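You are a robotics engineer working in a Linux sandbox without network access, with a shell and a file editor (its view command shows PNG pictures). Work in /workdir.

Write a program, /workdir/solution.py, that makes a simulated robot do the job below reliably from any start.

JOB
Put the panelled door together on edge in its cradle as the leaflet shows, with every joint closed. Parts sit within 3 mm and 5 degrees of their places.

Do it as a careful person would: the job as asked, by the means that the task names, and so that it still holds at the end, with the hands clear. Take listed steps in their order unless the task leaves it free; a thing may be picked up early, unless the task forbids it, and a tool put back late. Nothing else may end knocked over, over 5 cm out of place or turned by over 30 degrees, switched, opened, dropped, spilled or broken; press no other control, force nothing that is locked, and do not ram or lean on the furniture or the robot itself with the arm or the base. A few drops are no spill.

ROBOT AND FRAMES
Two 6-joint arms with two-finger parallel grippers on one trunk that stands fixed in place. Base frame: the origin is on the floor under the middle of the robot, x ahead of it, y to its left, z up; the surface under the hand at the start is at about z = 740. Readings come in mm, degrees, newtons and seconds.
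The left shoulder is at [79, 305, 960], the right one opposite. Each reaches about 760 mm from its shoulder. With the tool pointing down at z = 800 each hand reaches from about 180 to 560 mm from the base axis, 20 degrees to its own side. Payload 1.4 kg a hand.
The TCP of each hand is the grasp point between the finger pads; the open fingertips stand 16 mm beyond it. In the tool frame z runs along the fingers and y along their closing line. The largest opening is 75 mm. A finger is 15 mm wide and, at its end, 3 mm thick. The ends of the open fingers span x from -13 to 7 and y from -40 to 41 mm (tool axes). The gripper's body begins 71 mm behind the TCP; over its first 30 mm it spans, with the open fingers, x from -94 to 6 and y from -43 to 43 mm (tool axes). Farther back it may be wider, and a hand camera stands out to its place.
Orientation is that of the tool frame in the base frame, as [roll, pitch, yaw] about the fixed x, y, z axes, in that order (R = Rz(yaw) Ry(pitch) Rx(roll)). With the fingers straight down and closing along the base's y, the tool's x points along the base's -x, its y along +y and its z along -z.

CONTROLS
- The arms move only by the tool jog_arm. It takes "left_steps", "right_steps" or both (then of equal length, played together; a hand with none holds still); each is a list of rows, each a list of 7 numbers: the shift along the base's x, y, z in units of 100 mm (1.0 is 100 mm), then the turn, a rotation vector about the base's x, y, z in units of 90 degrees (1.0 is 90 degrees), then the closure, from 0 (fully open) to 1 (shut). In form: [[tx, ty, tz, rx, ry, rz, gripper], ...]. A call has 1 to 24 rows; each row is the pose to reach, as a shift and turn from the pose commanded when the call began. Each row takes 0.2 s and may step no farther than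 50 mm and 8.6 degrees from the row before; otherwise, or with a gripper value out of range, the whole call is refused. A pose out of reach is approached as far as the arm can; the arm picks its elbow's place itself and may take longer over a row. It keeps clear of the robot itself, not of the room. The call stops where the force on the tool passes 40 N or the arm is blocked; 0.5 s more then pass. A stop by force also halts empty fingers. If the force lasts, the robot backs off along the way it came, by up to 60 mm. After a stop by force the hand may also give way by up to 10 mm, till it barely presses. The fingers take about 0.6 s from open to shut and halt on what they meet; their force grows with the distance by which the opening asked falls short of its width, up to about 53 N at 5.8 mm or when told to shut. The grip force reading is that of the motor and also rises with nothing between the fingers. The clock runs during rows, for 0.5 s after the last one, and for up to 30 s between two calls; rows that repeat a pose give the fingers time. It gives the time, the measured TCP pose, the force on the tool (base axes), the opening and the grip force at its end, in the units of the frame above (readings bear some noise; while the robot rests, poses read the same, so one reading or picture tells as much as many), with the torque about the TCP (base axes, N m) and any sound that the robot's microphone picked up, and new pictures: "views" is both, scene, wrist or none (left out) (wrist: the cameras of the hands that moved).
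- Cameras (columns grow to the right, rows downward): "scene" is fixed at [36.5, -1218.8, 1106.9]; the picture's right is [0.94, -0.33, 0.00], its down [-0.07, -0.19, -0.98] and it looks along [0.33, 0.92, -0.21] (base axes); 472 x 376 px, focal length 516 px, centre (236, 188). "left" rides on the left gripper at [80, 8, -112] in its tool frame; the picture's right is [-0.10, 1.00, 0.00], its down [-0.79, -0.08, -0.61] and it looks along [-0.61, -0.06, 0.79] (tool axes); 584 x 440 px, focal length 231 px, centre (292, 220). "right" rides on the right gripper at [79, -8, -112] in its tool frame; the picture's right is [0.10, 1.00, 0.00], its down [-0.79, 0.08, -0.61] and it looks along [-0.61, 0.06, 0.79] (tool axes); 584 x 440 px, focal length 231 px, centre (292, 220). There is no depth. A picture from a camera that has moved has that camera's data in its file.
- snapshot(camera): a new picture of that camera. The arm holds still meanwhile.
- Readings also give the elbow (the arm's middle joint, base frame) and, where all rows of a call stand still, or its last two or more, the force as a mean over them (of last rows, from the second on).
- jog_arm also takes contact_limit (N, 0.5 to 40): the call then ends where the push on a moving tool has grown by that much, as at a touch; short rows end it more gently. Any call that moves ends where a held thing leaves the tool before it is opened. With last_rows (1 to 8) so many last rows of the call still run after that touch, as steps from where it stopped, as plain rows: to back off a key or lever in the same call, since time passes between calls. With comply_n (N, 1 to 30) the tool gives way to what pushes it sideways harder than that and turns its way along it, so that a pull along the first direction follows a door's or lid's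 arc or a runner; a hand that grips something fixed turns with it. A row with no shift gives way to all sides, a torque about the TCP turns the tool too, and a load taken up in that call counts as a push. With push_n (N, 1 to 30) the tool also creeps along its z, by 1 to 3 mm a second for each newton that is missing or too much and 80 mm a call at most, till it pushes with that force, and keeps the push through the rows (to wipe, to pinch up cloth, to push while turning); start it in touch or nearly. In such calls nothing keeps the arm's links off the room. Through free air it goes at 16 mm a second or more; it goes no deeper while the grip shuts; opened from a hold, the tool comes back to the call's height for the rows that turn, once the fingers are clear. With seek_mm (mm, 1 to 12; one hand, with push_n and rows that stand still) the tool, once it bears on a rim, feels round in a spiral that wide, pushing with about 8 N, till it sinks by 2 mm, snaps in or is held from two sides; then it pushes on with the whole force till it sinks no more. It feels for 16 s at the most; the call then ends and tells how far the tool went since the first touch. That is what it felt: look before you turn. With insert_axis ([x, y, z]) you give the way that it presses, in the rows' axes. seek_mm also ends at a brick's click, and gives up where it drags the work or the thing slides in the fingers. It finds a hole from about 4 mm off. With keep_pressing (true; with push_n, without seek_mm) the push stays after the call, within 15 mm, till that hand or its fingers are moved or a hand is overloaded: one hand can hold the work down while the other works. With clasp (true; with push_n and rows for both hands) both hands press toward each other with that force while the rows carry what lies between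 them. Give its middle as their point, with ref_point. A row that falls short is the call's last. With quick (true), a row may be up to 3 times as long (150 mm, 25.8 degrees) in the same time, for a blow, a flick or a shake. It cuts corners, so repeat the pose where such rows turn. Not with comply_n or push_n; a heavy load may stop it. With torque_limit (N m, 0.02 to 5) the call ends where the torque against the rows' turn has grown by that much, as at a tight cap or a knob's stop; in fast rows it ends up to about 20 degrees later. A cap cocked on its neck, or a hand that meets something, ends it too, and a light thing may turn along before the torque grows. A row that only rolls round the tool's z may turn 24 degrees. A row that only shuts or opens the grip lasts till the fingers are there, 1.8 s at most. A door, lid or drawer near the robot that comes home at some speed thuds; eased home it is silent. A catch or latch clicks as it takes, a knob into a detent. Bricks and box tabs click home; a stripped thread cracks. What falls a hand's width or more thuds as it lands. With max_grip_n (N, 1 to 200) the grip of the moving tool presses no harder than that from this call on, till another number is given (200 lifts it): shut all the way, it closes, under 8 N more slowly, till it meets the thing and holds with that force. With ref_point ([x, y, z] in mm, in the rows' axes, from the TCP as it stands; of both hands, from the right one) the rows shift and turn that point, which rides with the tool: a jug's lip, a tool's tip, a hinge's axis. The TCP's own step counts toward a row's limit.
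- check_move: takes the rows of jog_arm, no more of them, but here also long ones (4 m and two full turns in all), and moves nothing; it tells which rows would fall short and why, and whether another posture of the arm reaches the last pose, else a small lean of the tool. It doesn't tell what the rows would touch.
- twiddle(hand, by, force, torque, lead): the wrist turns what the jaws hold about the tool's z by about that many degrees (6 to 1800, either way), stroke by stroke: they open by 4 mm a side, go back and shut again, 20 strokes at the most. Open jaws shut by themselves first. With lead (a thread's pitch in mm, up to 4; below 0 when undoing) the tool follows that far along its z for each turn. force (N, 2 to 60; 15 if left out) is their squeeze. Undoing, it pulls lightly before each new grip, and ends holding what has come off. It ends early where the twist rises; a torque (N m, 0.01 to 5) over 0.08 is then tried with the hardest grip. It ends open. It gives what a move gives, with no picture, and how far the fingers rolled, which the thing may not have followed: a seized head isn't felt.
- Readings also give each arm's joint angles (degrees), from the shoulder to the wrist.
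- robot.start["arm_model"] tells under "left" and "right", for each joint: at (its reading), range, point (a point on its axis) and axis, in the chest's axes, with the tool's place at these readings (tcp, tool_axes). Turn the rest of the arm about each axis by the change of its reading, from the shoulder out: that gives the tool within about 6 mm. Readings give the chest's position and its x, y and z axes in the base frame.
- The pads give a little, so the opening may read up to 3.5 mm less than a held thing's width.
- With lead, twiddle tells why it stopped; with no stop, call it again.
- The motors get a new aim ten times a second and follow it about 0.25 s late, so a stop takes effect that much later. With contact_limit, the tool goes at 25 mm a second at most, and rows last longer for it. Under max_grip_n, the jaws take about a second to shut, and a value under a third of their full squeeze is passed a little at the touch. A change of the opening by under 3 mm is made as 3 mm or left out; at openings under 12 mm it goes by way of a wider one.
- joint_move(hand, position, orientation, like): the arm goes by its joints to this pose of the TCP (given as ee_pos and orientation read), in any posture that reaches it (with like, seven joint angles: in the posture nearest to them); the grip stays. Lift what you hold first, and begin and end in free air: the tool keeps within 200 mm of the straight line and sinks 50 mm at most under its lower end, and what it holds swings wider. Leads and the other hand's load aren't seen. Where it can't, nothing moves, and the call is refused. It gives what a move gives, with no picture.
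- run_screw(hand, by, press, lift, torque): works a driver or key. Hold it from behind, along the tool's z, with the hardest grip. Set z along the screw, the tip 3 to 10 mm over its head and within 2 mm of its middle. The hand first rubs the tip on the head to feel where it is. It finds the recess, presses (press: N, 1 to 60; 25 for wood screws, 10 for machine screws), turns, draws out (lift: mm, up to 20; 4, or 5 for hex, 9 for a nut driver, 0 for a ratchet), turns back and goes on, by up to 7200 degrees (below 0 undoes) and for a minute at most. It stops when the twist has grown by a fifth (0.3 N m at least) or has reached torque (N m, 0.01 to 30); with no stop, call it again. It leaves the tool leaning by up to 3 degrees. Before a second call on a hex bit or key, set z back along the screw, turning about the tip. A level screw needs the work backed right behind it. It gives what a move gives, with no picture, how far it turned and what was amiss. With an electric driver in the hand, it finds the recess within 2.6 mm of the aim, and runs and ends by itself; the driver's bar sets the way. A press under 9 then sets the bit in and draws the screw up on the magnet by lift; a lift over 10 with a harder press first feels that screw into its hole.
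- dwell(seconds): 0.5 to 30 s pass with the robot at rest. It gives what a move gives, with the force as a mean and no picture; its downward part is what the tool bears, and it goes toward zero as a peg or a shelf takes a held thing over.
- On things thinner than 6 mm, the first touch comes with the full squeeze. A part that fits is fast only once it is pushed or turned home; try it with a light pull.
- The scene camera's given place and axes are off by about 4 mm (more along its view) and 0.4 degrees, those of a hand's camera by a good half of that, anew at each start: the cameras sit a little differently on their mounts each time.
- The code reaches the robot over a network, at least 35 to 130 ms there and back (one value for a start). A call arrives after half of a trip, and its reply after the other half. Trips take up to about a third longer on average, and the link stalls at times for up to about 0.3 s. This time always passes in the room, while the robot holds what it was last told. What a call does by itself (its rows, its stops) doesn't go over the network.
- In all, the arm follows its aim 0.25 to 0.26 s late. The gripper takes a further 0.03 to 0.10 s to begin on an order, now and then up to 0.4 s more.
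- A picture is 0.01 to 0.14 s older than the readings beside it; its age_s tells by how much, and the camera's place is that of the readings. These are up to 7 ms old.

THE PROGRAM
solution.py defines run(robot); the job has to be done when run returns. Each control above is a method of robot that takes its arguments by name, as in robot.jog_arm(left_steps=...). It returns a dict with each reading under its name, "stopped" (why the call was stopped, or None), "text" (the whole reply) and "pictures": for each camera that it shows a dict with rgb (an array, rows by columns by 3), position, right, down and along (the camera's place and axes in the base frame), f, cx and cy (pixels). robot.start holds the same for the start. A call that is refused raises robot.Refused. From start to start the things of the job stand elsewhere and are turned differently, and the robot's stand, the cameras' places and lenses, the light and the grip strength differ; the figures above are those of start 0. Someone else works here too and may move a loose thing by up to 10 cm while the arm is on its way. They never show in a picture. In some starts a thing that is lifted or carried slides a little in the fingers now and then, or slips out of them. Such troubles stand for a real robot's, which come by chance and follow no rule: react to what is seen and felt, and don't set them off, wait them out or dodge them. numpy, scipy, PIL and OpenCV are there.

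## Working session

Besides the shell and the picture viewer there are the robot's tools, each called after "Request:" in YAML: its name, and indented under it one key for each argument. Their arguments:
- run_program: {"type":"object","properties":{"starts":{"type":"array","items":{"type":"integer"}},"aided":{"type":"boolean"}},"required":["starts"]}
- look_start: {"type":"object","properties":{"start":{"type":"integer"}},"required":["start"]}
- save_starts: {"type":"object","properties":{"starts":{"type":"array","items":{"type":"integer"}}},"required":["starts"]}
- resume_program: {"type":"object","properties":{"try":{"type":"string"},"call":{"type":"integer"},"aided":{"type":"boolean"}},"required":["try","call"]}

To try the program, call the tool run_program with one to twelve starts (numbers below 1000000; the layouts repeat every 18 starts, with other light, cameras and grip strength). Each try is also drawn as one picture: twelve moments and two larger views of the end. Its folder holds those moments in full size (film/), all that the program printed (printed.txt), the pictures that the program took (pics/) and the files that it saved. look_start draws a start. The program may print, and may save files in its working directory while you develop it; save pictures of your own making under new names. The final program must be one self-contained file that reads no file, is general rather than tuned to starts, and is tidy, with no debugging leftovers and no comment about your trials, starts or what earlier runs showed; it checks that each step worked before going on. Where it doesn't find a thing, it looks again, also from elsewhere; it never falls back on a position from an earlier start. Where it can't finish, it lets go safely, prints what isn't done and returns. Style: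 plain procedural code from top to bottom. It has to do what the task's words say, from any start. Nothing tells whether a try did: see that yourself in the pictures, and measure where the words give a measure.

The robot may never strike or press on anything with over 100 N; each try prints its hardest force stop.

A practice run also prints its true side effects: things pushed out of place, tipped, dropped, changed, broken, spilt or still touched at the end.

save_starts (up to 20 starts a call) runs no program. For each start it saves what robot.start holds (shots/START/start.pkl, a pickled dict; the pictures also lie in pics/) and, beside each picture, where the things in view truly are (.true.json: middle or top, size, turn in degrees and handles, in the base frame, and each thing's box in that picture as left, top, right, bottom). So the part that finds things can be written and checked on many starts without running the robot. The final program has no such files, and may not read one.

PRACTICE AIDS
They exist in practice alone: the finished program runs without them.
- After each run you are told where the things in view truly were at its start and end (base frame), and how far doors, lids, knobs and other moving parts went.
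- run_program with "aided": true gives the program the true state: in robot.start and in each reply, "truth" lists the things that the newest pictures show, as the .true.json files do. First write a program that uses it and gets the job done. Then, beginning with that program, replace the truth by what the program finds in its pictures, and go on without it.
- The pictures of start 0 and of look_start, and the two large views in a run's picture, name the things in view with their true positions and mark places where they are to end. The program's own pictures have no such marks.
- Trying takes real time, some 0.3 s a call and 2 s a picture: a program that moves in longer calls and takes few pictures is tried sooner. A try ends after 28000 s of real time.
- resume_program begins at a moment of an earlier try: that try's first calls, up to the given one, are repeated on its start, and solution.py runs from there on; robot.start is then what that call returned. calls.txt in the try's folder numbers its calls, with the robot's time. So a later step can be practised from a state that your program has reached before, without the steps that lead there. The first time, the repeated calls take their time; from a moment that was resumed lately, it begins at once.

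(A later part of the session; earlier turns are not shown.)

View /workdir/dev/ov0.png

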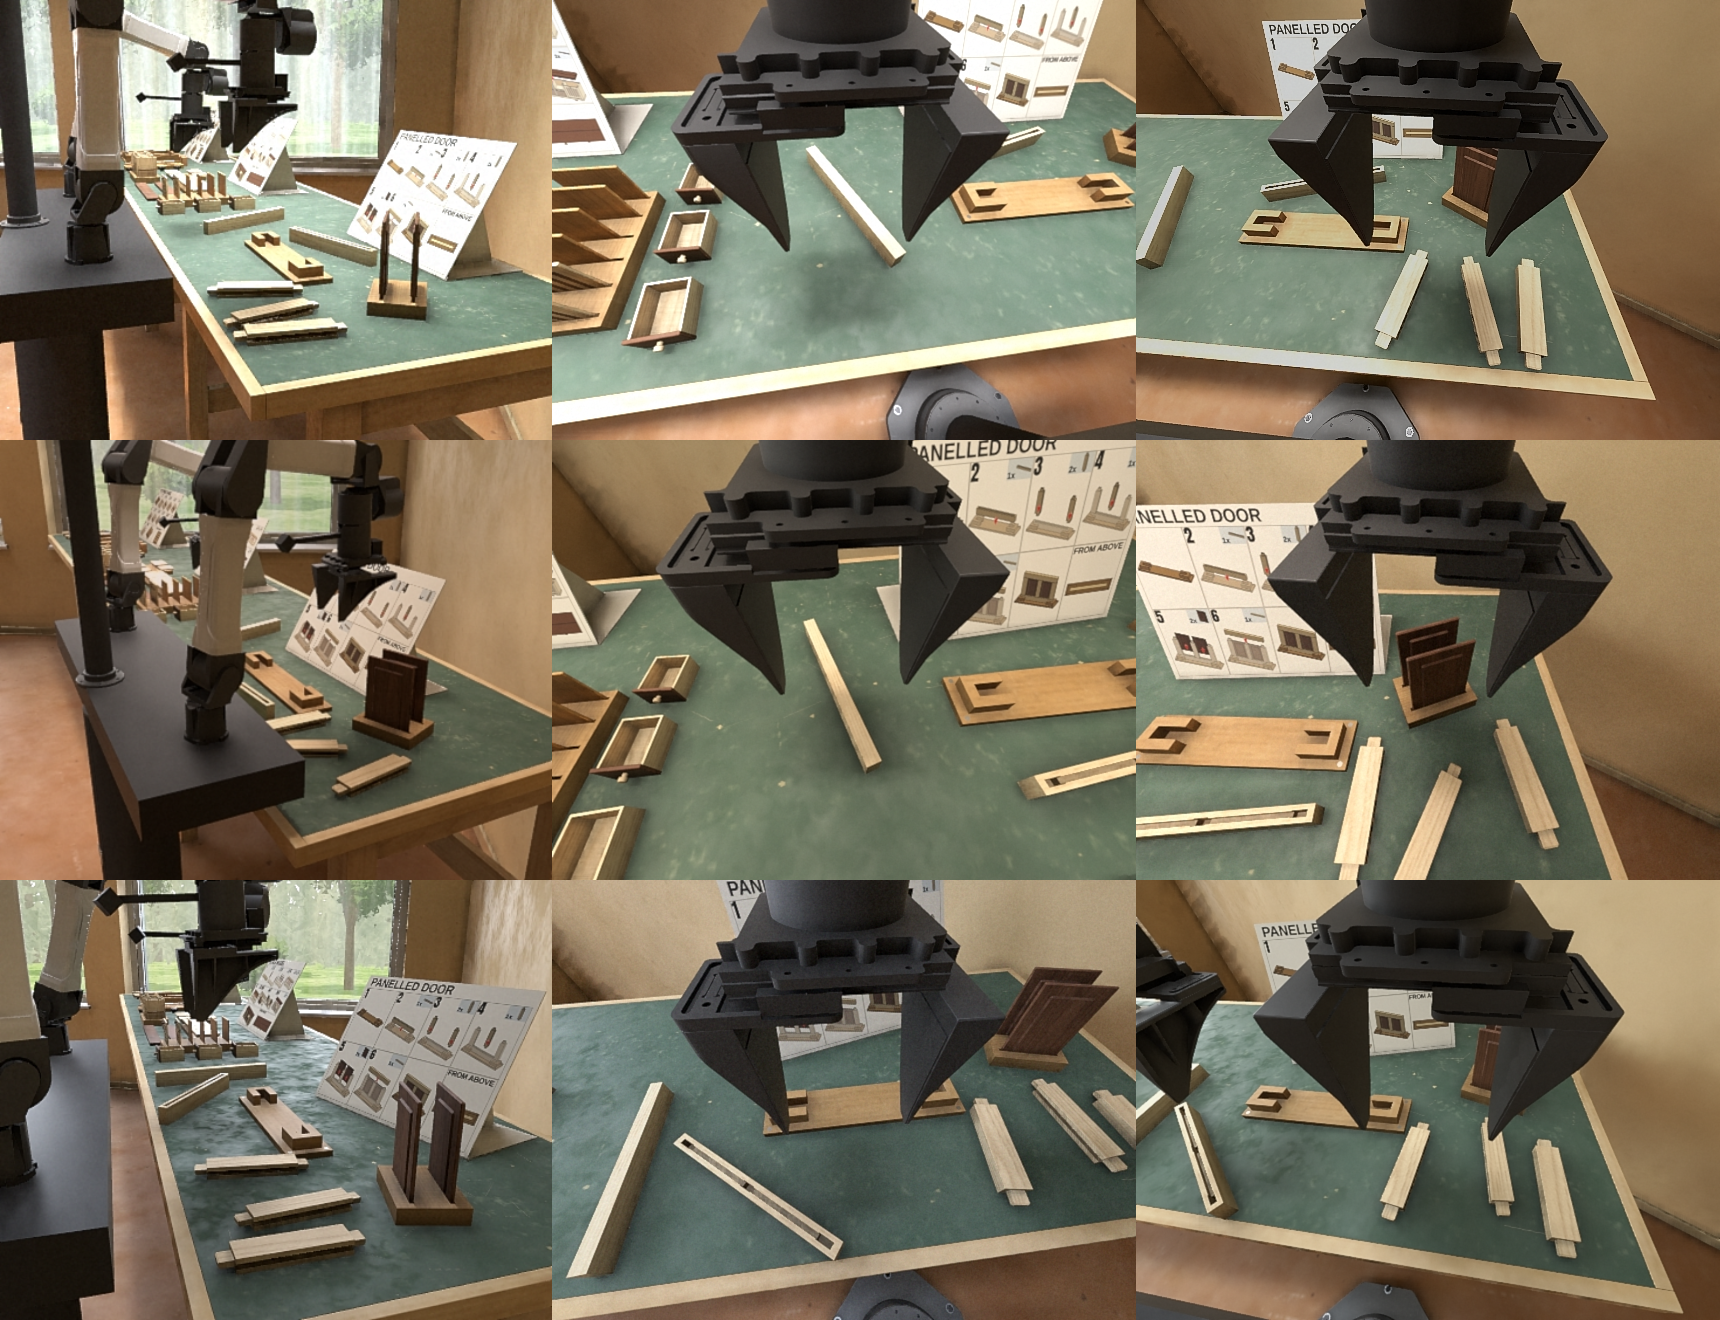

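View /workdir/dev/ov1.png

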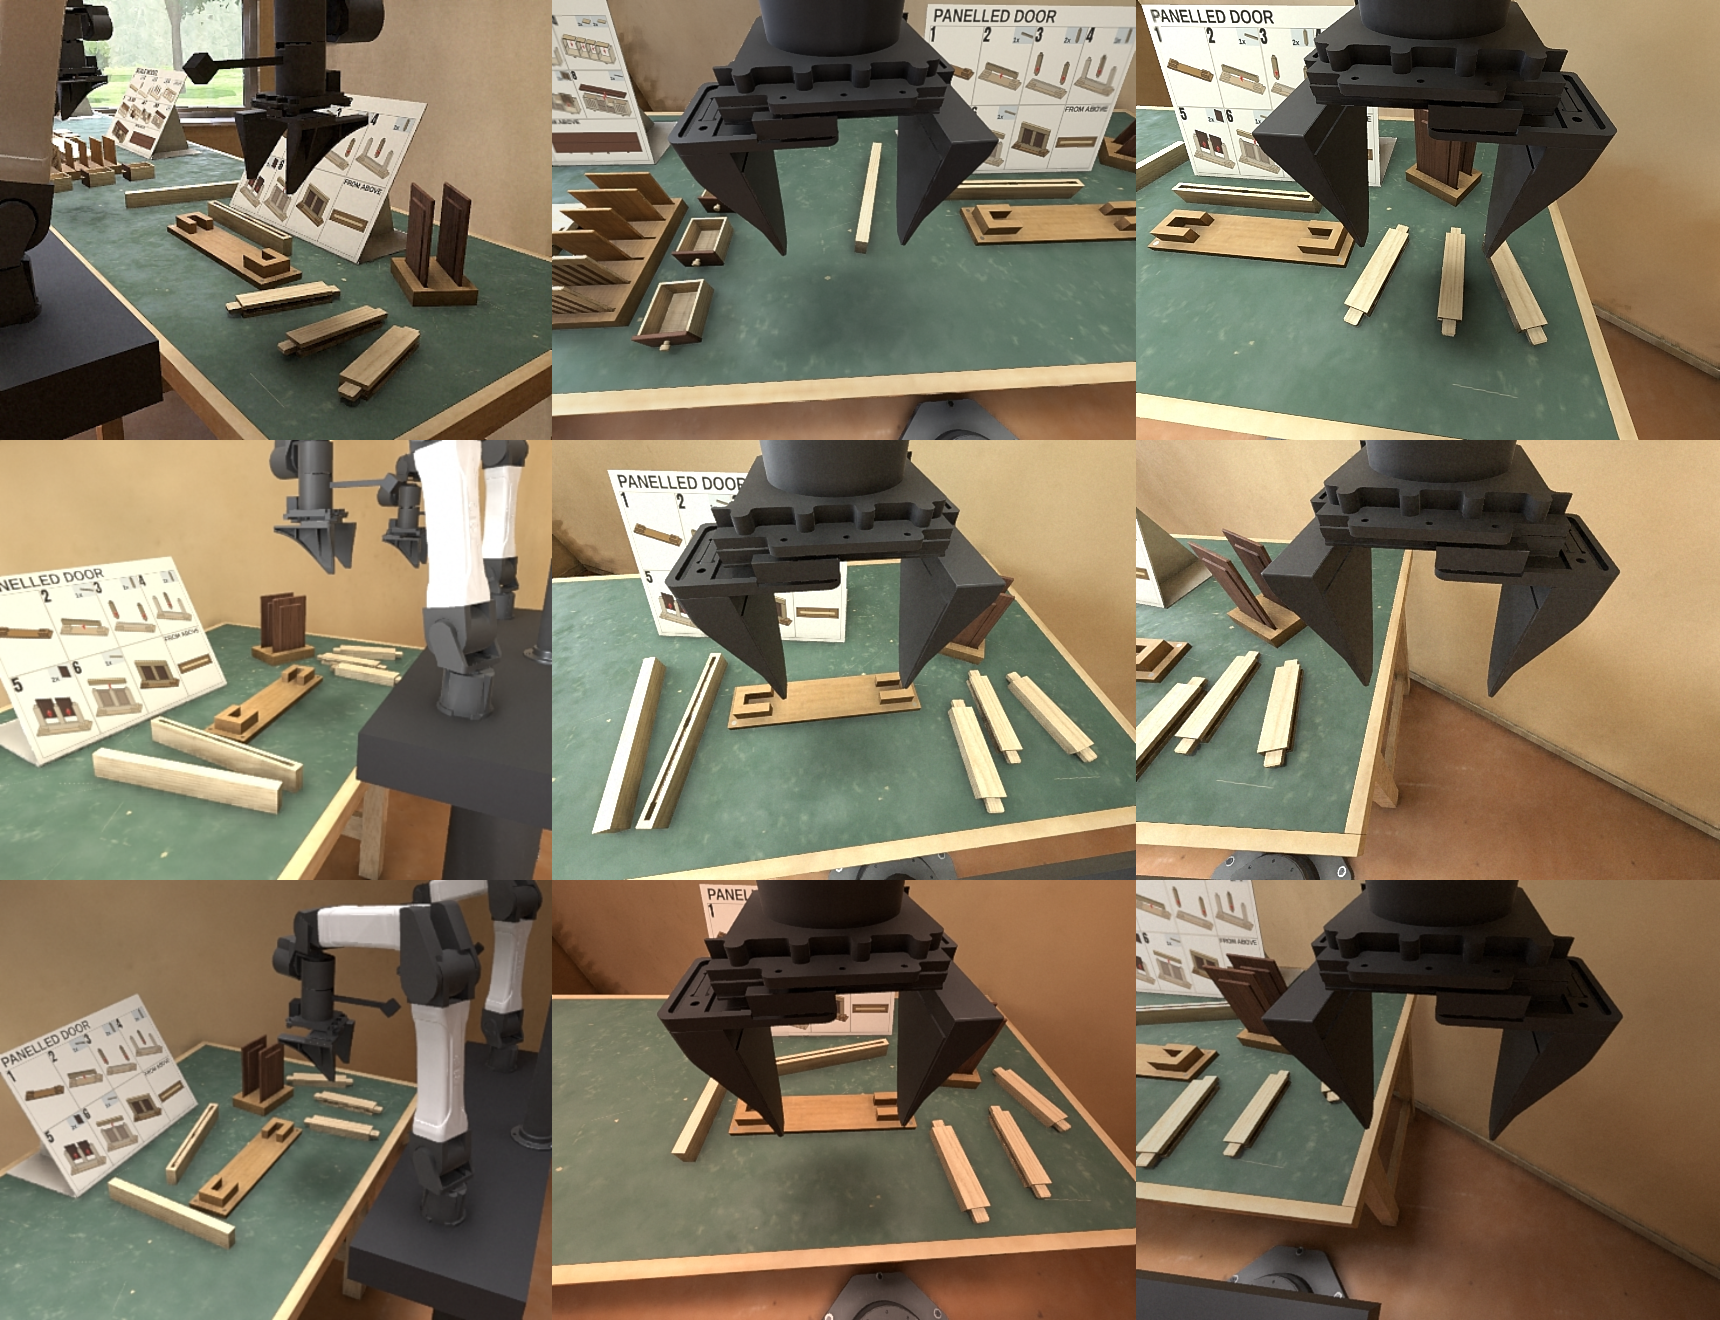

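View /workdir/dev/ov4.png

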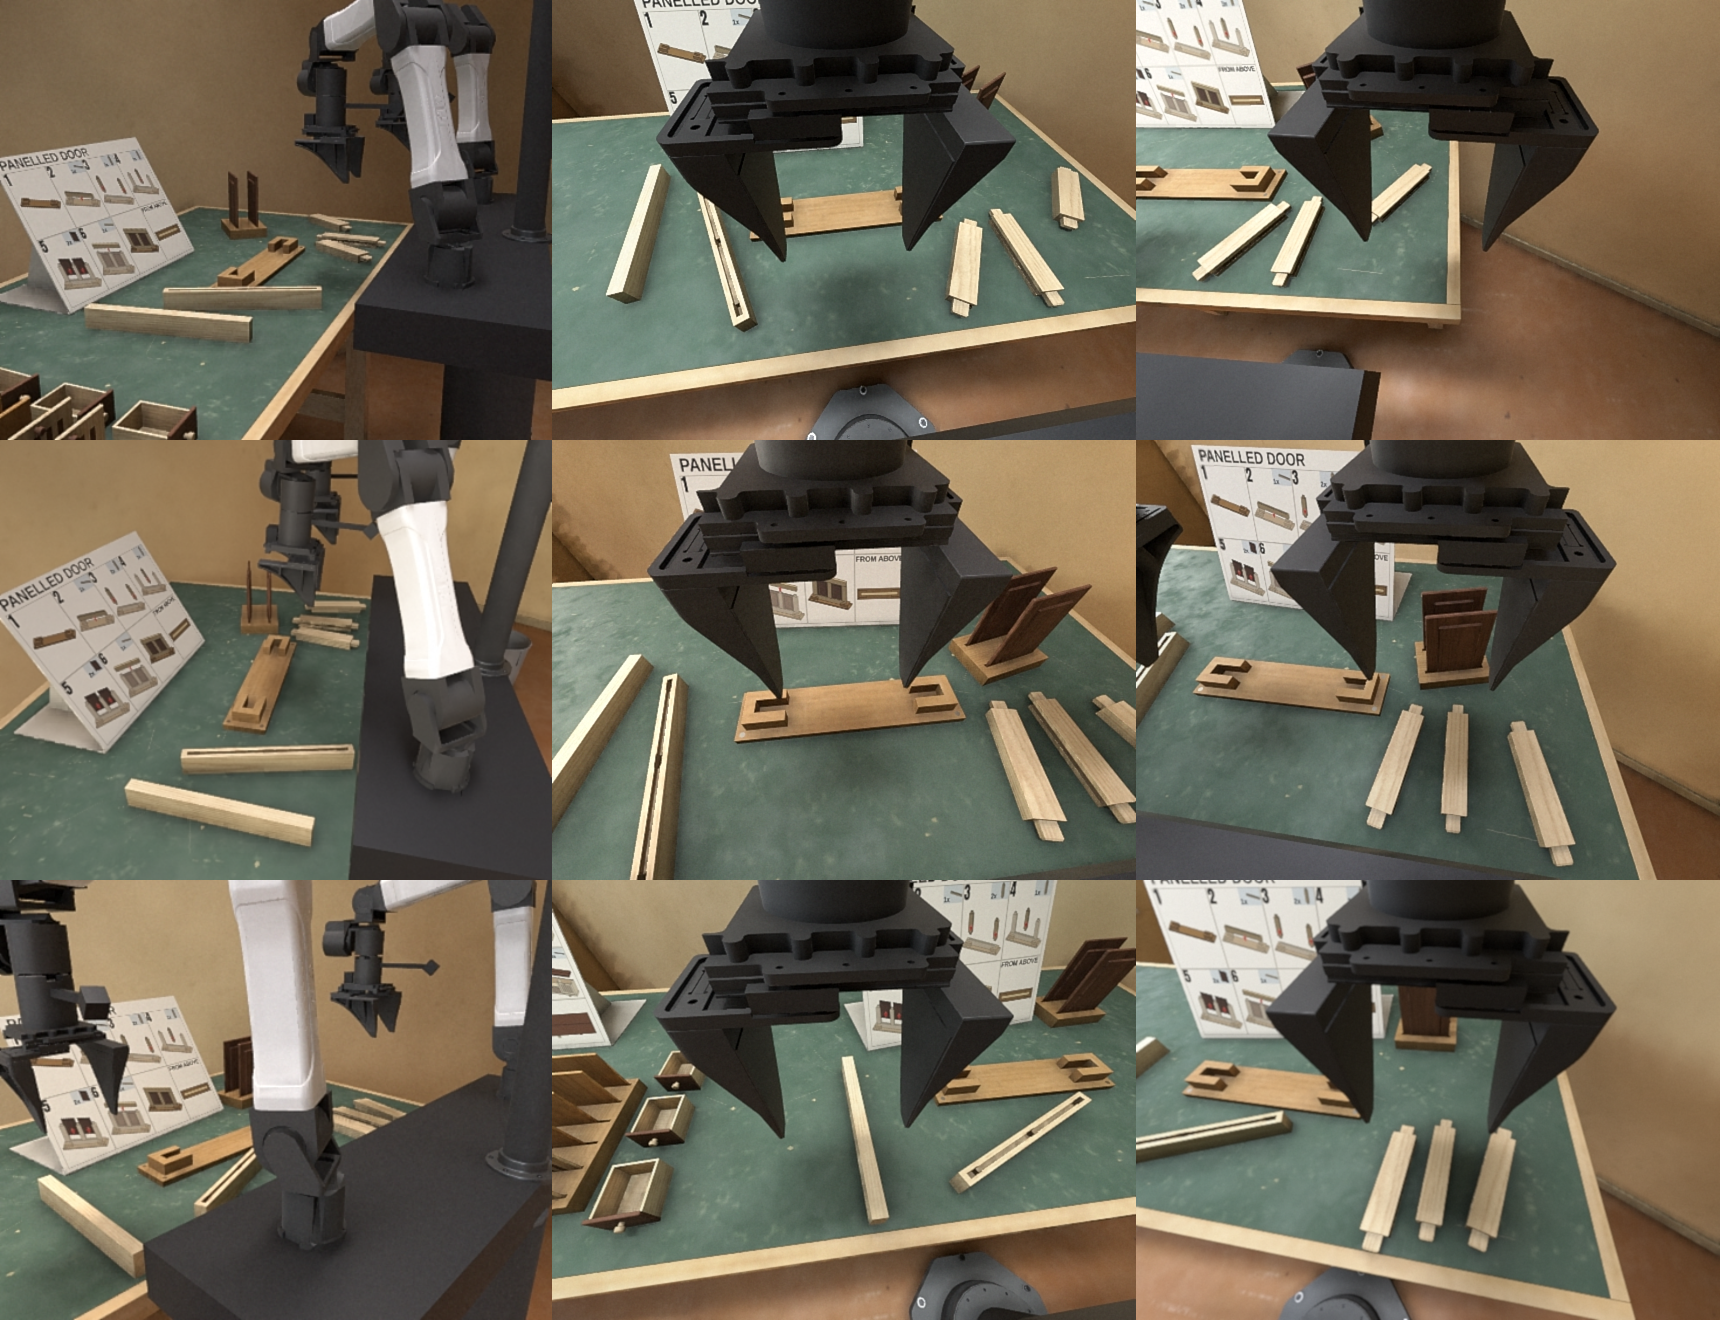

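```bash
cd /workdir
cat > solution.py <<'E'
import pickle
import numpy as np
from scipy.spatial.transform import Rotation as Rot

LOG=[]
def log(tag,r):
    LOG.append((tag,r)); pickle.dump(LOG,open('log.pkl','wb'))
def pose(r,h):
    return np.array(r[h+'_ee_pos'],float), Rot.from_euler('xyz',r[h+'_orientation'],degrees=True)
def toolR(yaw,a,roll=0):
    return Rot.from_euler('z',yaw,degrees=True)*Rot.from_euler('y',180-a,degrees=True)*Rot.from_euler('z',roll,degrees=True)
def run(robot):
    log('start',robot.start)
    cmd={h:pose(robot.start,h) for h in('left','right')}
    def go(h,p,R,g=0,views='wrist'):
        p=np.array(p,float)
        p0,R0=cmd[h]
        d=p-p0; w=(R*R0.inv()).as_rotvec(degrees=True)
        n=int(max(1,np.ceil(np.linalg.norm(d)/30),np.ceil(np.linalg.norm(w)/7)))
        rows=[[*(d*(i+1)/n/100),*(w*(i+1)/n/90),g] for i in range(n)]
        rows+= [rows[-1]]*2
        r=robot.jog_arm(**{h+'_steps':rows},views=views)
        cmd[h]=(p,R)
        pm,Rm=pose(r,h)
        print(h,p,'err',(pm-p).round(1),(Rm*R.inv()).as_rotvec(degrees=True).round(1),r['stopped'],r[h+'_joint angles'],r[h+'_force'])
        log(h,r)
        return r
    r=go('right',[330,-330,860],toolR(0,0)); print(r['text']); print(r.keys())
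    go('right',[330,-330,800],toolR(0,0))
    go('right',[330,-213,800],toolR(0,0))
    go('right',[330,-213,800],toolR(60,10))
    go('right',[330,-213,800],toolR(-60,10))
    go('right',[330,-400,800],toolR(-60,10))
    go('right',[330,-400,800],toolR(60,10))
    go('right',[400,-330,860],toolR(0,0))
    go('right',[440,-280,850],toolR(-30,30))
    go('right',[400,-280,950],toolR(-30,0))
    go('right',[330,-330,980],toolR(0,0))
    go('left',[430,100,900],toolR(0,0))
    go('left',[450,80,810],toolR(0,0))
    go('left',[450,-100,810],toolR(0,0))
    go('left',[450,0,860],toolR(0,0))
    go('left',[560,80,830],toolR(0,0))
    go('left',[590,10,810],toolR(17,0))
    go('left',[590,10,810],toolR(-73,0))
    go('left',[560,100,830],toolR(-73,0))
    go('left',[560,100,930],toolR(0,30))
    go('left',[620,120,950],toolR(0,30))
    go('left',[620,0,950],toolR(0,30))
    go('left',[620,-100,950],toolR(0,30))
    go('left',[600,-80,880],toolR(0,30))
    go('left',[600,80,880],toolR(0,30))
    go('left',[330,330,980],toolR(0,0))
    r=robot.check_move(left_steps=[[3,0,0,0,0,0,0],[5,0,0,0,0,0,0]]); print(r)
    r=robot.snapshot(camera='scene'); print({k:v for k,v in r.items() if k!='pictures'})
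E
```

```text
(no output)
```

Request:
run_program:
  starts: [0]
  aided: true

```text
start 0: the program ran to its end; ended at 60 s after 28 calls; force stops 0; side effects: none; picture: runs/003_start0/film.png
truly, at the start (base frame, mm): ash stile middle [597.0, 9.0, 758.0], turned -73.0 degrees; ash stile middle [494.0, 339.0, 758.0], turned 25.0 degrees; ash rail middle [347.0, -213.0, 750.0], turned -106.0 degrees; ash rail middle [339.0, -420.0, 750.0], turned -97.0 degrees; ash muntin middle [338.0, -339.0, 750.0], turned -79.0 degrees; walnut panel middle [544.0, -334.0, 823.0], turned -123.0 degrees; walnut panel middle [588.0, -363.0, 823.0], turned -123.0 degrees; model drawer middle [326.0, 595.0, 760.0], turned -87.0 degrees; model drawer middle [439.0, 595.0, 760.0], turned -90.0 degrees; model drawer middle [552.0, 595.0, 760.0], turned -93.0 degrees; striped model door middle [331.0, 725.0, 793.0], turned -90.0 degrees; striped model door middle [369.0, 725.0, 793.0], turned -90.0 degrees; panel holder middle [566.0, -348.0, 752.0], turned -123.0 degrees; narrow model backboard middle [411.0, 725.0, 793.0], turned -90.0 degrees; narrow model backboard middle [449.0, 725.0, 793.0], turned -90.0 degrees; back holder middle [430.0, 725.0, 753.0], turned -90.0 degrees
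truly, at the end (base frame, mm): ash stile middle [597.0, 9.0, 758.0], turned -73.0 degrees; ash stile middle [494.0, 339.0, 758.0], turned 25.0 degrees; ash rail middle [347.0, -213.0, 750.0], turned -106.0 degrees; ash rail middle [339.0, -420.0, 750.0], turned -97.0 degrees; ash muntin middle [338.0, -339.0, 750.0], turned -79.0 degrees; walnut panel middle [544.0, -334.0, 823.0], turned -123.0 degrees; walnut panel middle [588.0, -363.0, 823.0], turned -123.0 degrees; model drawer middle [326.0, 595.0, 760.0], turned -87.0 degrees; panel holder middle [566.0, -348.0, 752.0], turned -123.0 degrees; model drawer middle [439.0, 595.0, 760.0], turned -90.0 degrees; striped model door middle [331.0, 725.0, 793.0], turned -90.0 degrees; striped model door middle [369.0, 725.0, 793.0], turned -90.0 degrees; narrow model backboard middle [411.0, 725.0, 793.0], turned -90.0 degrees; narrow model backboard middle [449.0, 725.0, 793.0], turned -90.0 degrees; back holder middle [430.0, 725.0, 753.0], turned -90.0 degrees; wide model backboard middle [487.0, 725.0, 793.0], turned -90.0 degrees
: [487.0, 725.0, 793.0], 'size': [98.0, 4.0, 89.0], 'yaw': -90.0, 'tilt': 0, 'foot_top_z': [748.0, 837.0]}], 'pictures': {}}
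{'stopped': None, 'text': 'taken', 'taken': '', 'truth': [{'name': 'ash stile', 'centre': [597.0, 9.0, 758.0], 'size': [280.0, 20.0, 36.0], 'yaw': -73.0, 'tilt': 0, 'foot_top_z': [740.0, 776.0]}, {'name': 'ash stile', 'centre': [494.0, 339.0, 758.0], 'size': [280.0, 20.0, 36.0], 'yaw': 25.0, 'tilt': 180, 'foot_top_z': [740.0, 776.0]}, {'name': 'ash rail', 'centre': [347.0, -213.0, 750.0], 'size': [36.0, 20.0, 174.0], 'yaw': -106.0, 'tilt': 90, 'foot_top_z': [740.0, 760.0]}, {'name': 'ash rail', 'centre': [339.0, -420.0, 750.0], 'size': [36.0, 20.0, 174.0], 'yaw': -97.0, 'tilt': 90, 'foot_top_z': [740.0, 760.0]}, {'name': 'ash muntin', 'centre': [338.0, -339.0, 750.0], 'size': [32.0, 20.0, 174.0], 'yaw': -79.0, 'tilt': 90, 'foot_top_z': [740.0, 760.0]}, {'name': 'walnut panel', 'centre': [544.0, -334.0, 823.0], 'size': [100.0, 11.0, 150.0], 'yaw': -123.0, 'tilt': 0, 'foot_top_z': [748.0, 898.0]}, {'name': 'walnut panel', 'centre': [588.0, -363.0, 823.0], 'size': [100.0, 11.0, 150.0], 'yaw': -123.0, 'tilt': 0, 'foot_top_z': [748.0, 898.0]}, {'name': 'model drawer', 'centre': [326.0, 595.0, 760.0], 'size': [61.0, 82.0, 41.0], 'yaw': -87.0, 'tilt': 0, 'foot_top_z': [740.0, 781.0]}, {'name': 'panel holder', 'centre': [566.0, -348.0, 752.0], 'size': [130.0, 96.0, 25.0], 'yaw': -123.0, 'tilt': 0, 'foot_top_z': [740.0, 765.0]}, {'name': 'model drawer', 'centre': [439.0, 595.0, 760.0], 'size': [61.0, 82.0, 41.0], 'yaw': -90.0, 'tilt': 0, 'foot_top_z': [740.0, 781.0]}, {'name': 'striped model door', 'centre': [331.0, 725.0, 793.0], 'size': [98.0, 12.0, 89.0], 'yaw': -90.0, 'tilt': 0, 'foot_top_z': [748.0, 837.0]}, {'name': 'striped model door', 'centre': [369.0, 725.0, 793.0], 'size': [98.0, 12.0, 89.0], 'yaw': -90.0, 'tilt': 0, 'foot_top_z': [748.0, 837.0]}, {'name': 'narrow model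 backboard', 'centre': [411.0, 725.0, 793.0], 'size': [68.0, 4.0, 89.0], 'yaw': -90.0, 'tilt': 0, 'foot_top_z': [748.0, 837.0]}, {'name': 'narrow model backboard', 'centre': [449.0, 725.0, 793.0], 'size': [68.0, 4.0, 89.0], 'yaw': -90.0, 'tilt': 0, 'foot_top_z': [748.0, 837.0]}, {'name': 'back holder', 'centre': [430.0, 725.0, 753.0], 'size': [116.0, 218.0, 26.0], 'yaw': -90.0, 'tilt': 0, 'foot_top_z': [740.0, 766.0]}, {'name': 'wide model backboard', 'centre': [487.0, 725.0, 793.0], 'size': [98.0, 4.0, 89.0], 'yaw': -90.0, 'tilt': 0, 'foot_top_z': [748.0, 837.0]}]}
```

```bash
cd /workdir/runs/003_start0; ls . pics film | head -40; cut -c1-400 printed.txt | head -60; head -5 calls.txt | cut -c1-300
cat > /workdir/dev/sheet.py <<'E'
import sys,pickle,numpy as np,cv2
from PIL import Image
def sheet(ims,cols,path,scale=1):
    h=max(i.shape[0] for i in ims); w=max(i.shape[1] for i in ims)
    rows=(len(ims)+cols-1)//cols
    S=np.zeros((rows*h,cols*w,3),np.uint8)
    for k,i in enumerate(ims):
        S[(k//cols)*h:(k//cols)*h+i.shape[0],(k%cols)*w:(k%cols)*w+i.shape[1]]=i
    if scale!=1: S=cv2.resize(S,None,fx=scale,fy=scale,interpolation=cv2.INTER_AREA if scale<1 else cv2.INTER_CUBIC)
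    Image.fromarray(S).save(path)
if __name__=='__main__':
    L=pickle.load(open(sys.argv[1]+'/log.pkl','rb'))
    idx=[int(a) for a in sys.argv[2].split(',')]
    ims=[]
    for i in idx:
        for c,p in L[i][1]['pictures'].items():
            im=p['rgb'] if c=='scene' else p['rgb'][::-1,::-1]
            im=np.ascontiguousarray(im); cv2.putText(im,str(i),(5,20),0,.7,(255,255,0),2); ims.append(im)
    sheet(ims,int(sys.argv[3]) if len(sys.argv)>3 else 3,'/workdir/dev/s.png',float(sys.argv[4]) if len(sys.argv)>4 else 1)
E
python3 /workdir/dev/sheet.py . 2,3,4,5,6,7,8,9,10
```

```text
.:
calls.txt
film
film.png
log.pkl
pics
printed.txt
solution.py

film:
00_0s.png
01_5s.png
02_13s.png
03_20s.png
04_25s.png
05_32s.png
06_38s.png
07_44s.png
08_51s.png
09_60s.png
10_60s.png
11_60s.png

pics:
000_left.json
000_left.png
000_right.json
000_right.png
000_scene.json
000_scene.png
001_right.json
001_right.png
002_right.json
002_right.png
003_right.json
003_right.png
005_right.json
005_right.png
006_right.json
006_right.png
right [ 330. -330.  860.] err [3.2 2.  6.5] [ 0.2 -0.9 -0.1] None [-5.2, 14.6, 0.0, 114.4, 50.0, 89.8, -5.1] [0.1, 1.8, 2.3]
t: 2.4
left_ee_pos: [307.6, 377.4, 962.9]
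left_orientation: [179.4, -1.2, -179.5]
left_force: [-0.4, -0.2, 0.3]
left_mean force: [0.3, -0.03, 0.35]
left_torque: [0.02, 0.01, -0.01]
left_width: 75.0
left_finger_force: 0.0
left_joint angles: [-14.4, 7.5, 0.0, 100.7, 72.8, 90.9, -13.9]
left_elbow: [113.0, 314.2, 1221.8]
right_ee_pos: [333.2, -328.0, 866.5]
right_orientation: [179.8, 0.9, 179.9]
right_force: [0.1, 1.8, 2.3]
right_mean force: [0.45, 0.86, 1.88]
right_torque: [0.04, 0.02, -0.04]
right_width: 75.0
right_finger_force: 0.1
right_joint angles: [-5.2, 14.6, 0.0, 114.4, 50.0, 89.8, -5.1]
right_elbow: [146.0, -307.9, 1214.9]
right joints allow a turn about the tool's z of: [130.0, -120.0]
chest position: [0.1, 0.1, 960.0]
chest axes: [[1.0, 0.0, 0.0], [0.0, 1.0, 0.0], [0.0, 0.0, 1.0]]
dict_keys(['stopped', 'text', 't', 'left_ee_pos', 'left_orientation', 'left_force', 'left_mean force', 'left_torque', 'left_width', 'left_finger_force', 'left_joint angles', 'left_elbow', 'right_ee_pos', 'right_orientation', 'right_force', 'right_mean force', 'right_torque', 'right_width', 'right_finger_force', 'right_joint angles', 'right_elbow', "right joints allow a turn about the tool's z of",
right [ 330. -330.  800.] err [2.9 1.6 5.3] [ 0.2 -0.8 -0.1] None [-5.3, 22.0, 0.0, 120.7, 36.5, 89.8, -5.2] [-0.5, 1.1, 2.1]
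right [ 330. -213.  800.] err [-2.1 -0.3  2.5] [ 0.7 -0.5  0.9] None [15.3, 23.5, 0.0, 119.3, 36.5, 89.4, 14.5] [-4.5, -2.1, 1.4]
right [ 330. -213.  800.] err [-0.6 -3.4 -3. ] [-1.1  1.  -1.3] None [19.5, 18.0, 0.0, 128.0, 27.5, 84.3, -38.9] [4.5, 0.8, -1.4]
right [ 330. -213.  800.] err [ 0.9  3.7 -3.8] [0.5 0.4 1.2] None [15.4, 17.7, 0.0, 128.4, 31.4, 99.0, 74.0] [4.2, 1.5, -2.1]
right [ 330. -400.  800.] err [-3.5  1.1  1.7] [-0.6  0.2 -0.6] None [-21.8, 16.7, 0.0, 128.3, 27.2, 96.9, 38.3] [-3.8, 1.8, 0.4]
right [ 330. -400.  800.] err [-0.6 -2.7  0.7] [-0.6 -0.2 -1. ] None [-17.8, 16.9, 0.0, 128.1, 32.2, 80.8, -76.6] [-1.0, 0.3, -0.1]
right [ 400. -330.  860.] err [-1.6  0.4  2.4] [ 0.7 -0.8  0.4] None [-4.7, 28.2, 0.0, 96.4, 54.7, 89.2, -5.2] [-6.7, 0.1, 0.1]
right [ 440. -280.  850.] err [-1.1  1.1 -5.8] [0.4 1.7 0.9] None [6.9, 18.2, 0.0, 116.9, 21.6, 106.5, 32.4] [5.1, 0.0, -1.3]
right [ 400. -280.  950.] err [-2.1 -0.3  0. ] [-0.6 -0.5 -0.4] None [-0.1, 22.8, 0.0, 83.8, 72.9, 90.6, 30.3] [-6.4, 0.6, -2.8]
right [ 330. -330.  980.] err [ 4.1  0.2 -2.9] [-0.6  0.3 -0.5] None [-5.1, 10.6, 0.0, 93.7, 75.9, 90.6, -4.6] [4.6, 0.4, 2.0]
left [430. 100. 900.] err [0.8 0.8 3.4] [-0.5 -0.7 -0.4] None [25.6, 44.4, 0.0, 60.4, 74.4, 89.9, 25.2] [-4.0, 2.0, -0.8]
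left [450.  80. 810.] err [-3.9  4.2  6.2] [ 0.1  0.5 -0.3] None [26.6, 55.2, 0.0, 61.0, 64.2, 89.9, 26.3] [-5.8, 4.0, 0.2]
left [ 450. -100.  810.] err [14.5 85.8  7.1] [-3.2 -4.2 -0.9] None [35.0, 76.2, 0.0, 19.2, 79.4, 89.7, 34.1] [-3.6, 3.7, -0.3]
left [450.   0. 860.] err [-3.  95.7 -7.3] [0.5 1.3 0.5] None [25.3, 53.3, 0.0, 56.3, 71.8, 89.9, 25.8] [8.3, -4.5, 0.7]
left [560.  80. 830.] err [-8.6 50.9 18.1] [-3.  -9.6  0.7] None [17.5, 73.0, 0.0, 18.3, 78.7, 90.1, 18.2] [-3.6, 1.6, -0.8]
left [590.  10. 810.] err [-34.3 118.3  26.4] [ -1.7 -10.4 -16.3] None [17.6, 74.7, 0.0, 17.5, 77.2, 90.1, 18.2] [-3.4, 1.5, -2.1]
left [590.  10. 810.] err [-76.1 135.2  19.7] [  0.3   1.4 -14.7] None [23.6, 61.2, 0.0, 46.6, 73.6, 89.9, -64.2] [9.0, -3.8, -0.2]
left [560. 100. 830.] err [-77.6 131.8  21.7] [  0.3   1.4 -15.6] None [14.9, 42.8, 0.0, 75.2, 63.4, 90.1, -73.7] [8.3, -2.2, 0.2]
left [560. 100. 930.] err [-75.4 127.8  24.1] [  7.6   0.9 -15.1] None [12.2, 18.4, 0.0, 91.2, 41.9, 95.1, -6.2] [5.5, -1.3, 1.7]
left [620. 120. 950.] err [-77.2 130.8  33.6] [  8.   -1.5 -13.3] None [8.1, 28.6, 0.0, 70.8, 49.4, 94.3, -8.6] [-8.5, 0.0, -3.4]
left [620.   0. 950.] err [-77.9 129.7  34. ] [  7.2  -1.3 -14.9] None [22.5, 38.1, 0.0, 55.3, 56.9, 100.1, 3.0] [-8.6, 3.4, -3.9]
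left [ 620. -100.  950.] err [-66.4 151.   40.9] [  5.8  -3.8 -15.1] None [30.0, 56.2, 0.0, 21.8, 70.9, 103.2, 9.4] [-3.2, 2.6, -2.5]
left [600. -80. 880.] err [-80.9 155.6  20.1] [  8.3   1.6 -14.5] None [29.7, 42.1, 0.0, 66.8, 45.9, 103.7, 9.9] [7.1, -4.1, 2.0]
left [600.  80. 880.] err [-75.9 160.   21.7] [  8.2   1.1 -13.2] None [9.9, 28.6, 0.0, 88.8, 34.1, 95.4, -6.8] [7.1, -0.9, 0.8]
left [330. 330. 980.] err [-75.4 155.5  19.7] [ -1.5  -0.3 -15.3] None [-36.9, 5.6, 0.0, 94.2, 81.1, 88.7, -52.3] [-0.4, -1.4, -2.1]
{'stopped': None, 'text': 'left hand would fall short: row 1, 2 (row 1: joint 4 at its end (1 is at the shoulder); short by 188.0 mm and 0.0 degrees; no clear posture reaches the last pose from here)', 'left hand would fall short': 'row 1, 2 (row 1: joint 4 at its end (1 is at the shoulder); short by 188.0 mm and 0.0 degrees; no clear posture reaches the last pose from here)', 'truth': [{'name': '
{'stopped': None, 'text': 'taken', 'taken': '', 'truth': [{'name': 'ash stile', 'centre': [597.0, 9.0, 758.0], 'size': [280.0, 20.0, 36.0], 'yaw': -73.0, 'tilt': 0, 'foot_top_z': [740.0, 776.0]}, {'name': 'ash stile', 'centre': [494.0, 339.0, 758.0], 'size': [280.0, 20.0, 36.0], 'yaw': 25.0, 'tilt': 180, 'foot_top_z': [740.0, 776.0]}, {'name': 'ash rail', 'centre': [347.0, -213.0, 750.0], 'size': 
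1 2.4 s jog_arm
2 3.7 s jog_arm
3 5.5 s jog_arm
4 8.3 s jog_arm
5 12.8 s jog_arm
```

View /workdir/dev/s.png

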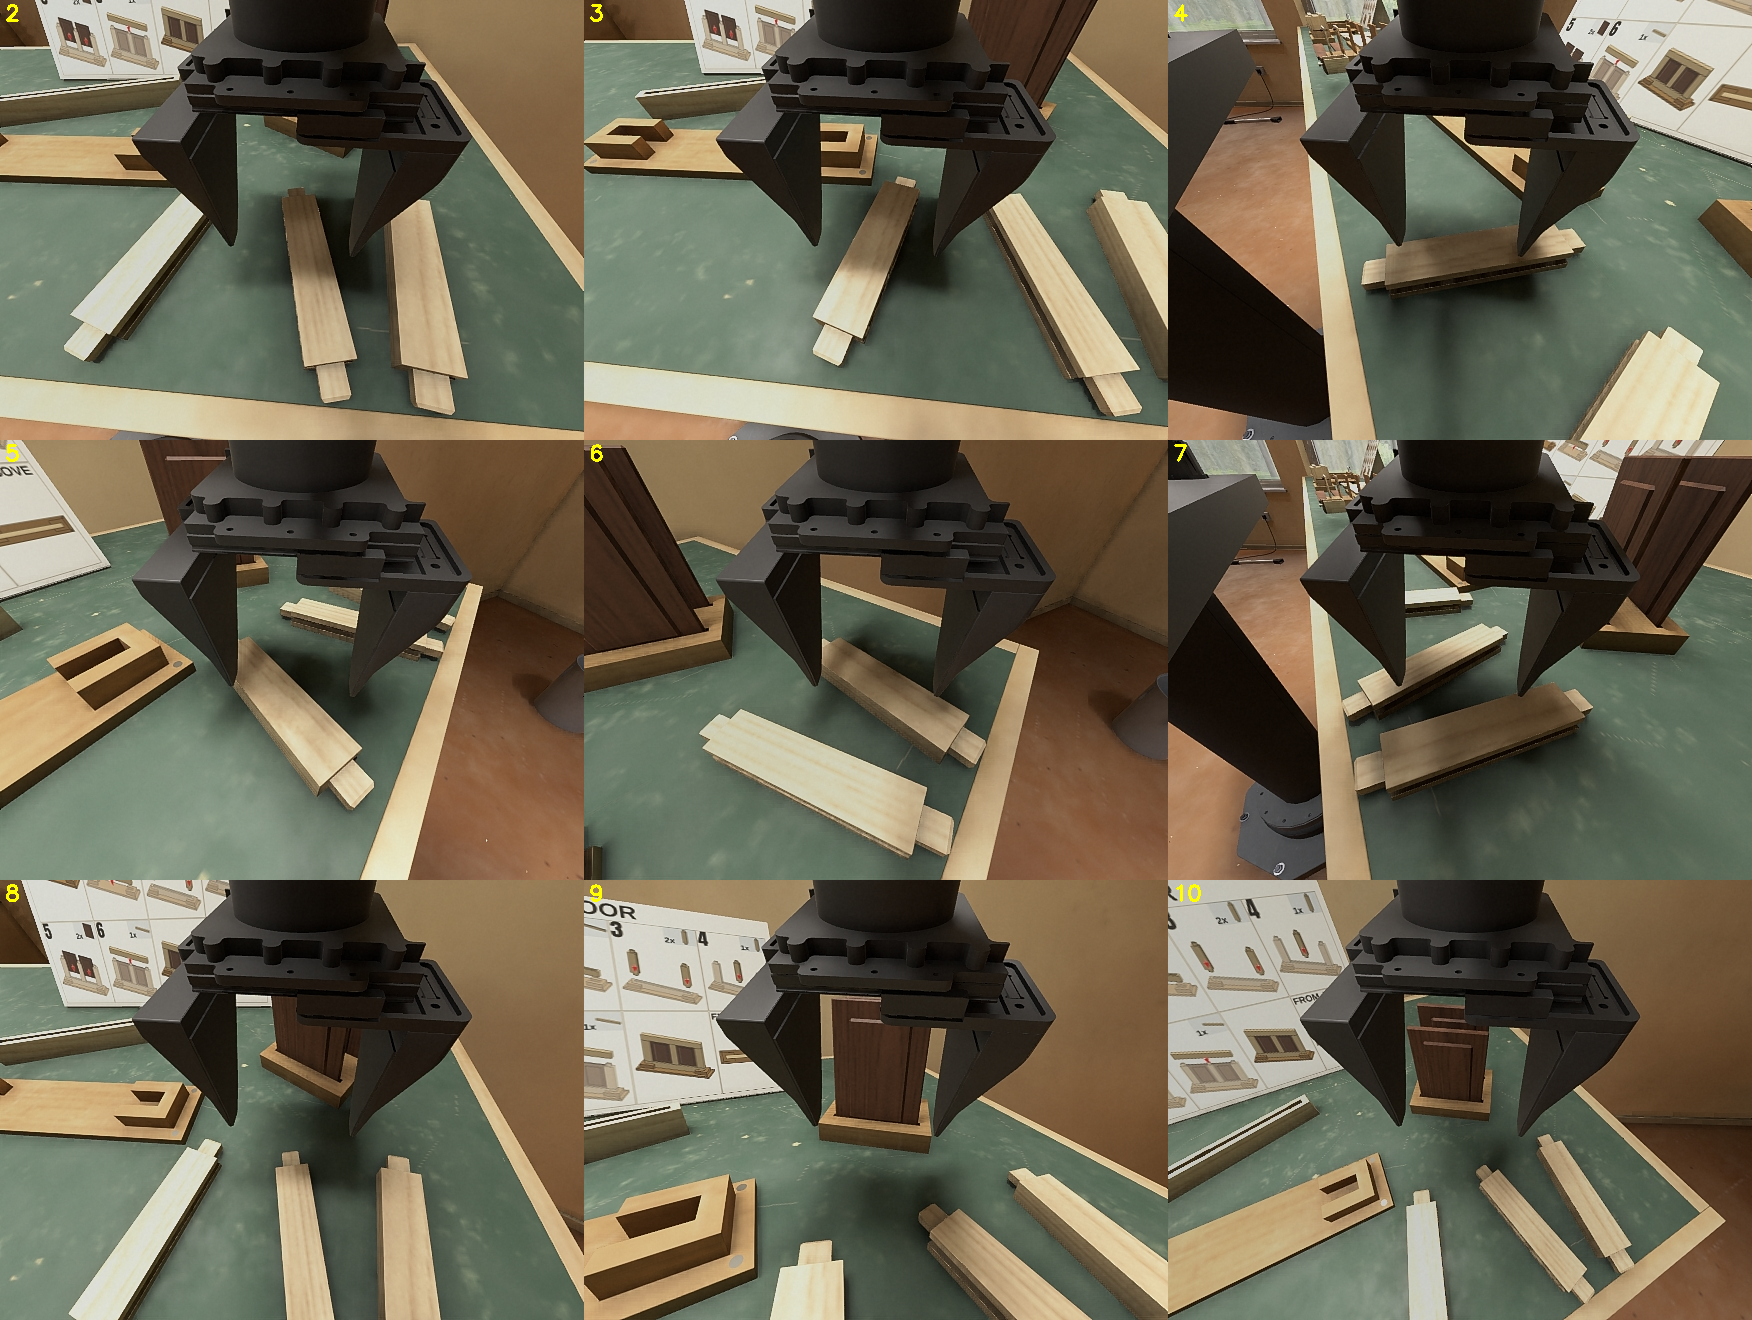

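```bash
cd /workdir/runs/003_start0; python3 /workdir/dev/sheet.py . 12,13,14,16,18,22,23,24,25; python3 - <<'E'
import pickle
L=pickle.load(open('log.pkl','rb'))
for i in (14,16,17): print(i,[l for l in L[i][1]['text'].split('\n') if not l.startswith('right') and not l.startswith('chest')])
E
```

```text
14 ['t: 35.1', 'left_ee_pos: [464.5, -14.2, 817.1]', 'left_orientation: [-176.8, 4.2, 179.2]', 'left_force: [-3.6, 3.7, -0.3]', 'left_torque: [-0.22, -0.23, -0.02]', 'left_width: 75.0', 'left_finger_force: 0.0', 'left_joint angles: [35.0, 76.2, 0.0, 19.2, 79.4, 89.7, 34.1]', 'left_elbow: [285.9, 142.1, 1023.0]', 'left hand out of reach, approached as far as the arm can: row 3 (row 3: joint 4 at its end (1 is at the shoulder); short by 5.0 mm and 0.0 degrees)', "left joints allow a turn about the tool's z of: [0.0, 0.0]"]
16 ['t: 38.2', 'left_ee_pos: [551.4, 130.9, 848.1]', 'left_orientation: [-176.9, 9.6, -179.0]', 'left_force: [-3.6, 1.6, -0.8]', 'left_torque: [-0.27, -0.8, 0.05]', 'left_width: 75.0', 'left_finger_force: 0.0', 'left_joint angles: [17.5, 73.0, 0.0, 18.3, 78.7, 90.1, 18.2]', 'left_elbow: [320.1, 218.0, 1037.0]', 'left hand out of reach, approached as far as the arm can: row 4 (row 4: joint 4 at its end (1 is at the shoulder); short by 29.0 mm and 0.0 degrees)', "left joints allow a turn about the tool's z of: [140.0, -100.0]"]
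17 ['t: 39.0', 'left_ee_pos: [555.7, 128.3, 836.4]', 'left_orientation: [-176.7, 10.0, -179.1]', 'left_force: [-3.4, 1.5, -2.1]', 'left_torque: [-0.26, -0.92, -0.06]', 'left_width: 75.0', 'left_finger_force: 0.0', 'left_joint angles: [17.6, 74.7, 0.0, 17.5, 77.2, 90.1, 18.2]', 'left_elbow: [322.0, 216.8, 1030.0]', 'left hand out of reach, approached as far as the arm can: row 1 (row 1: joint 4 at its end (1 is at the shoulder); short by 24.0 mm and 5.0 degrees)', "left joints allow a turn about the tool's z of: [10.0, -100.0]"]
```

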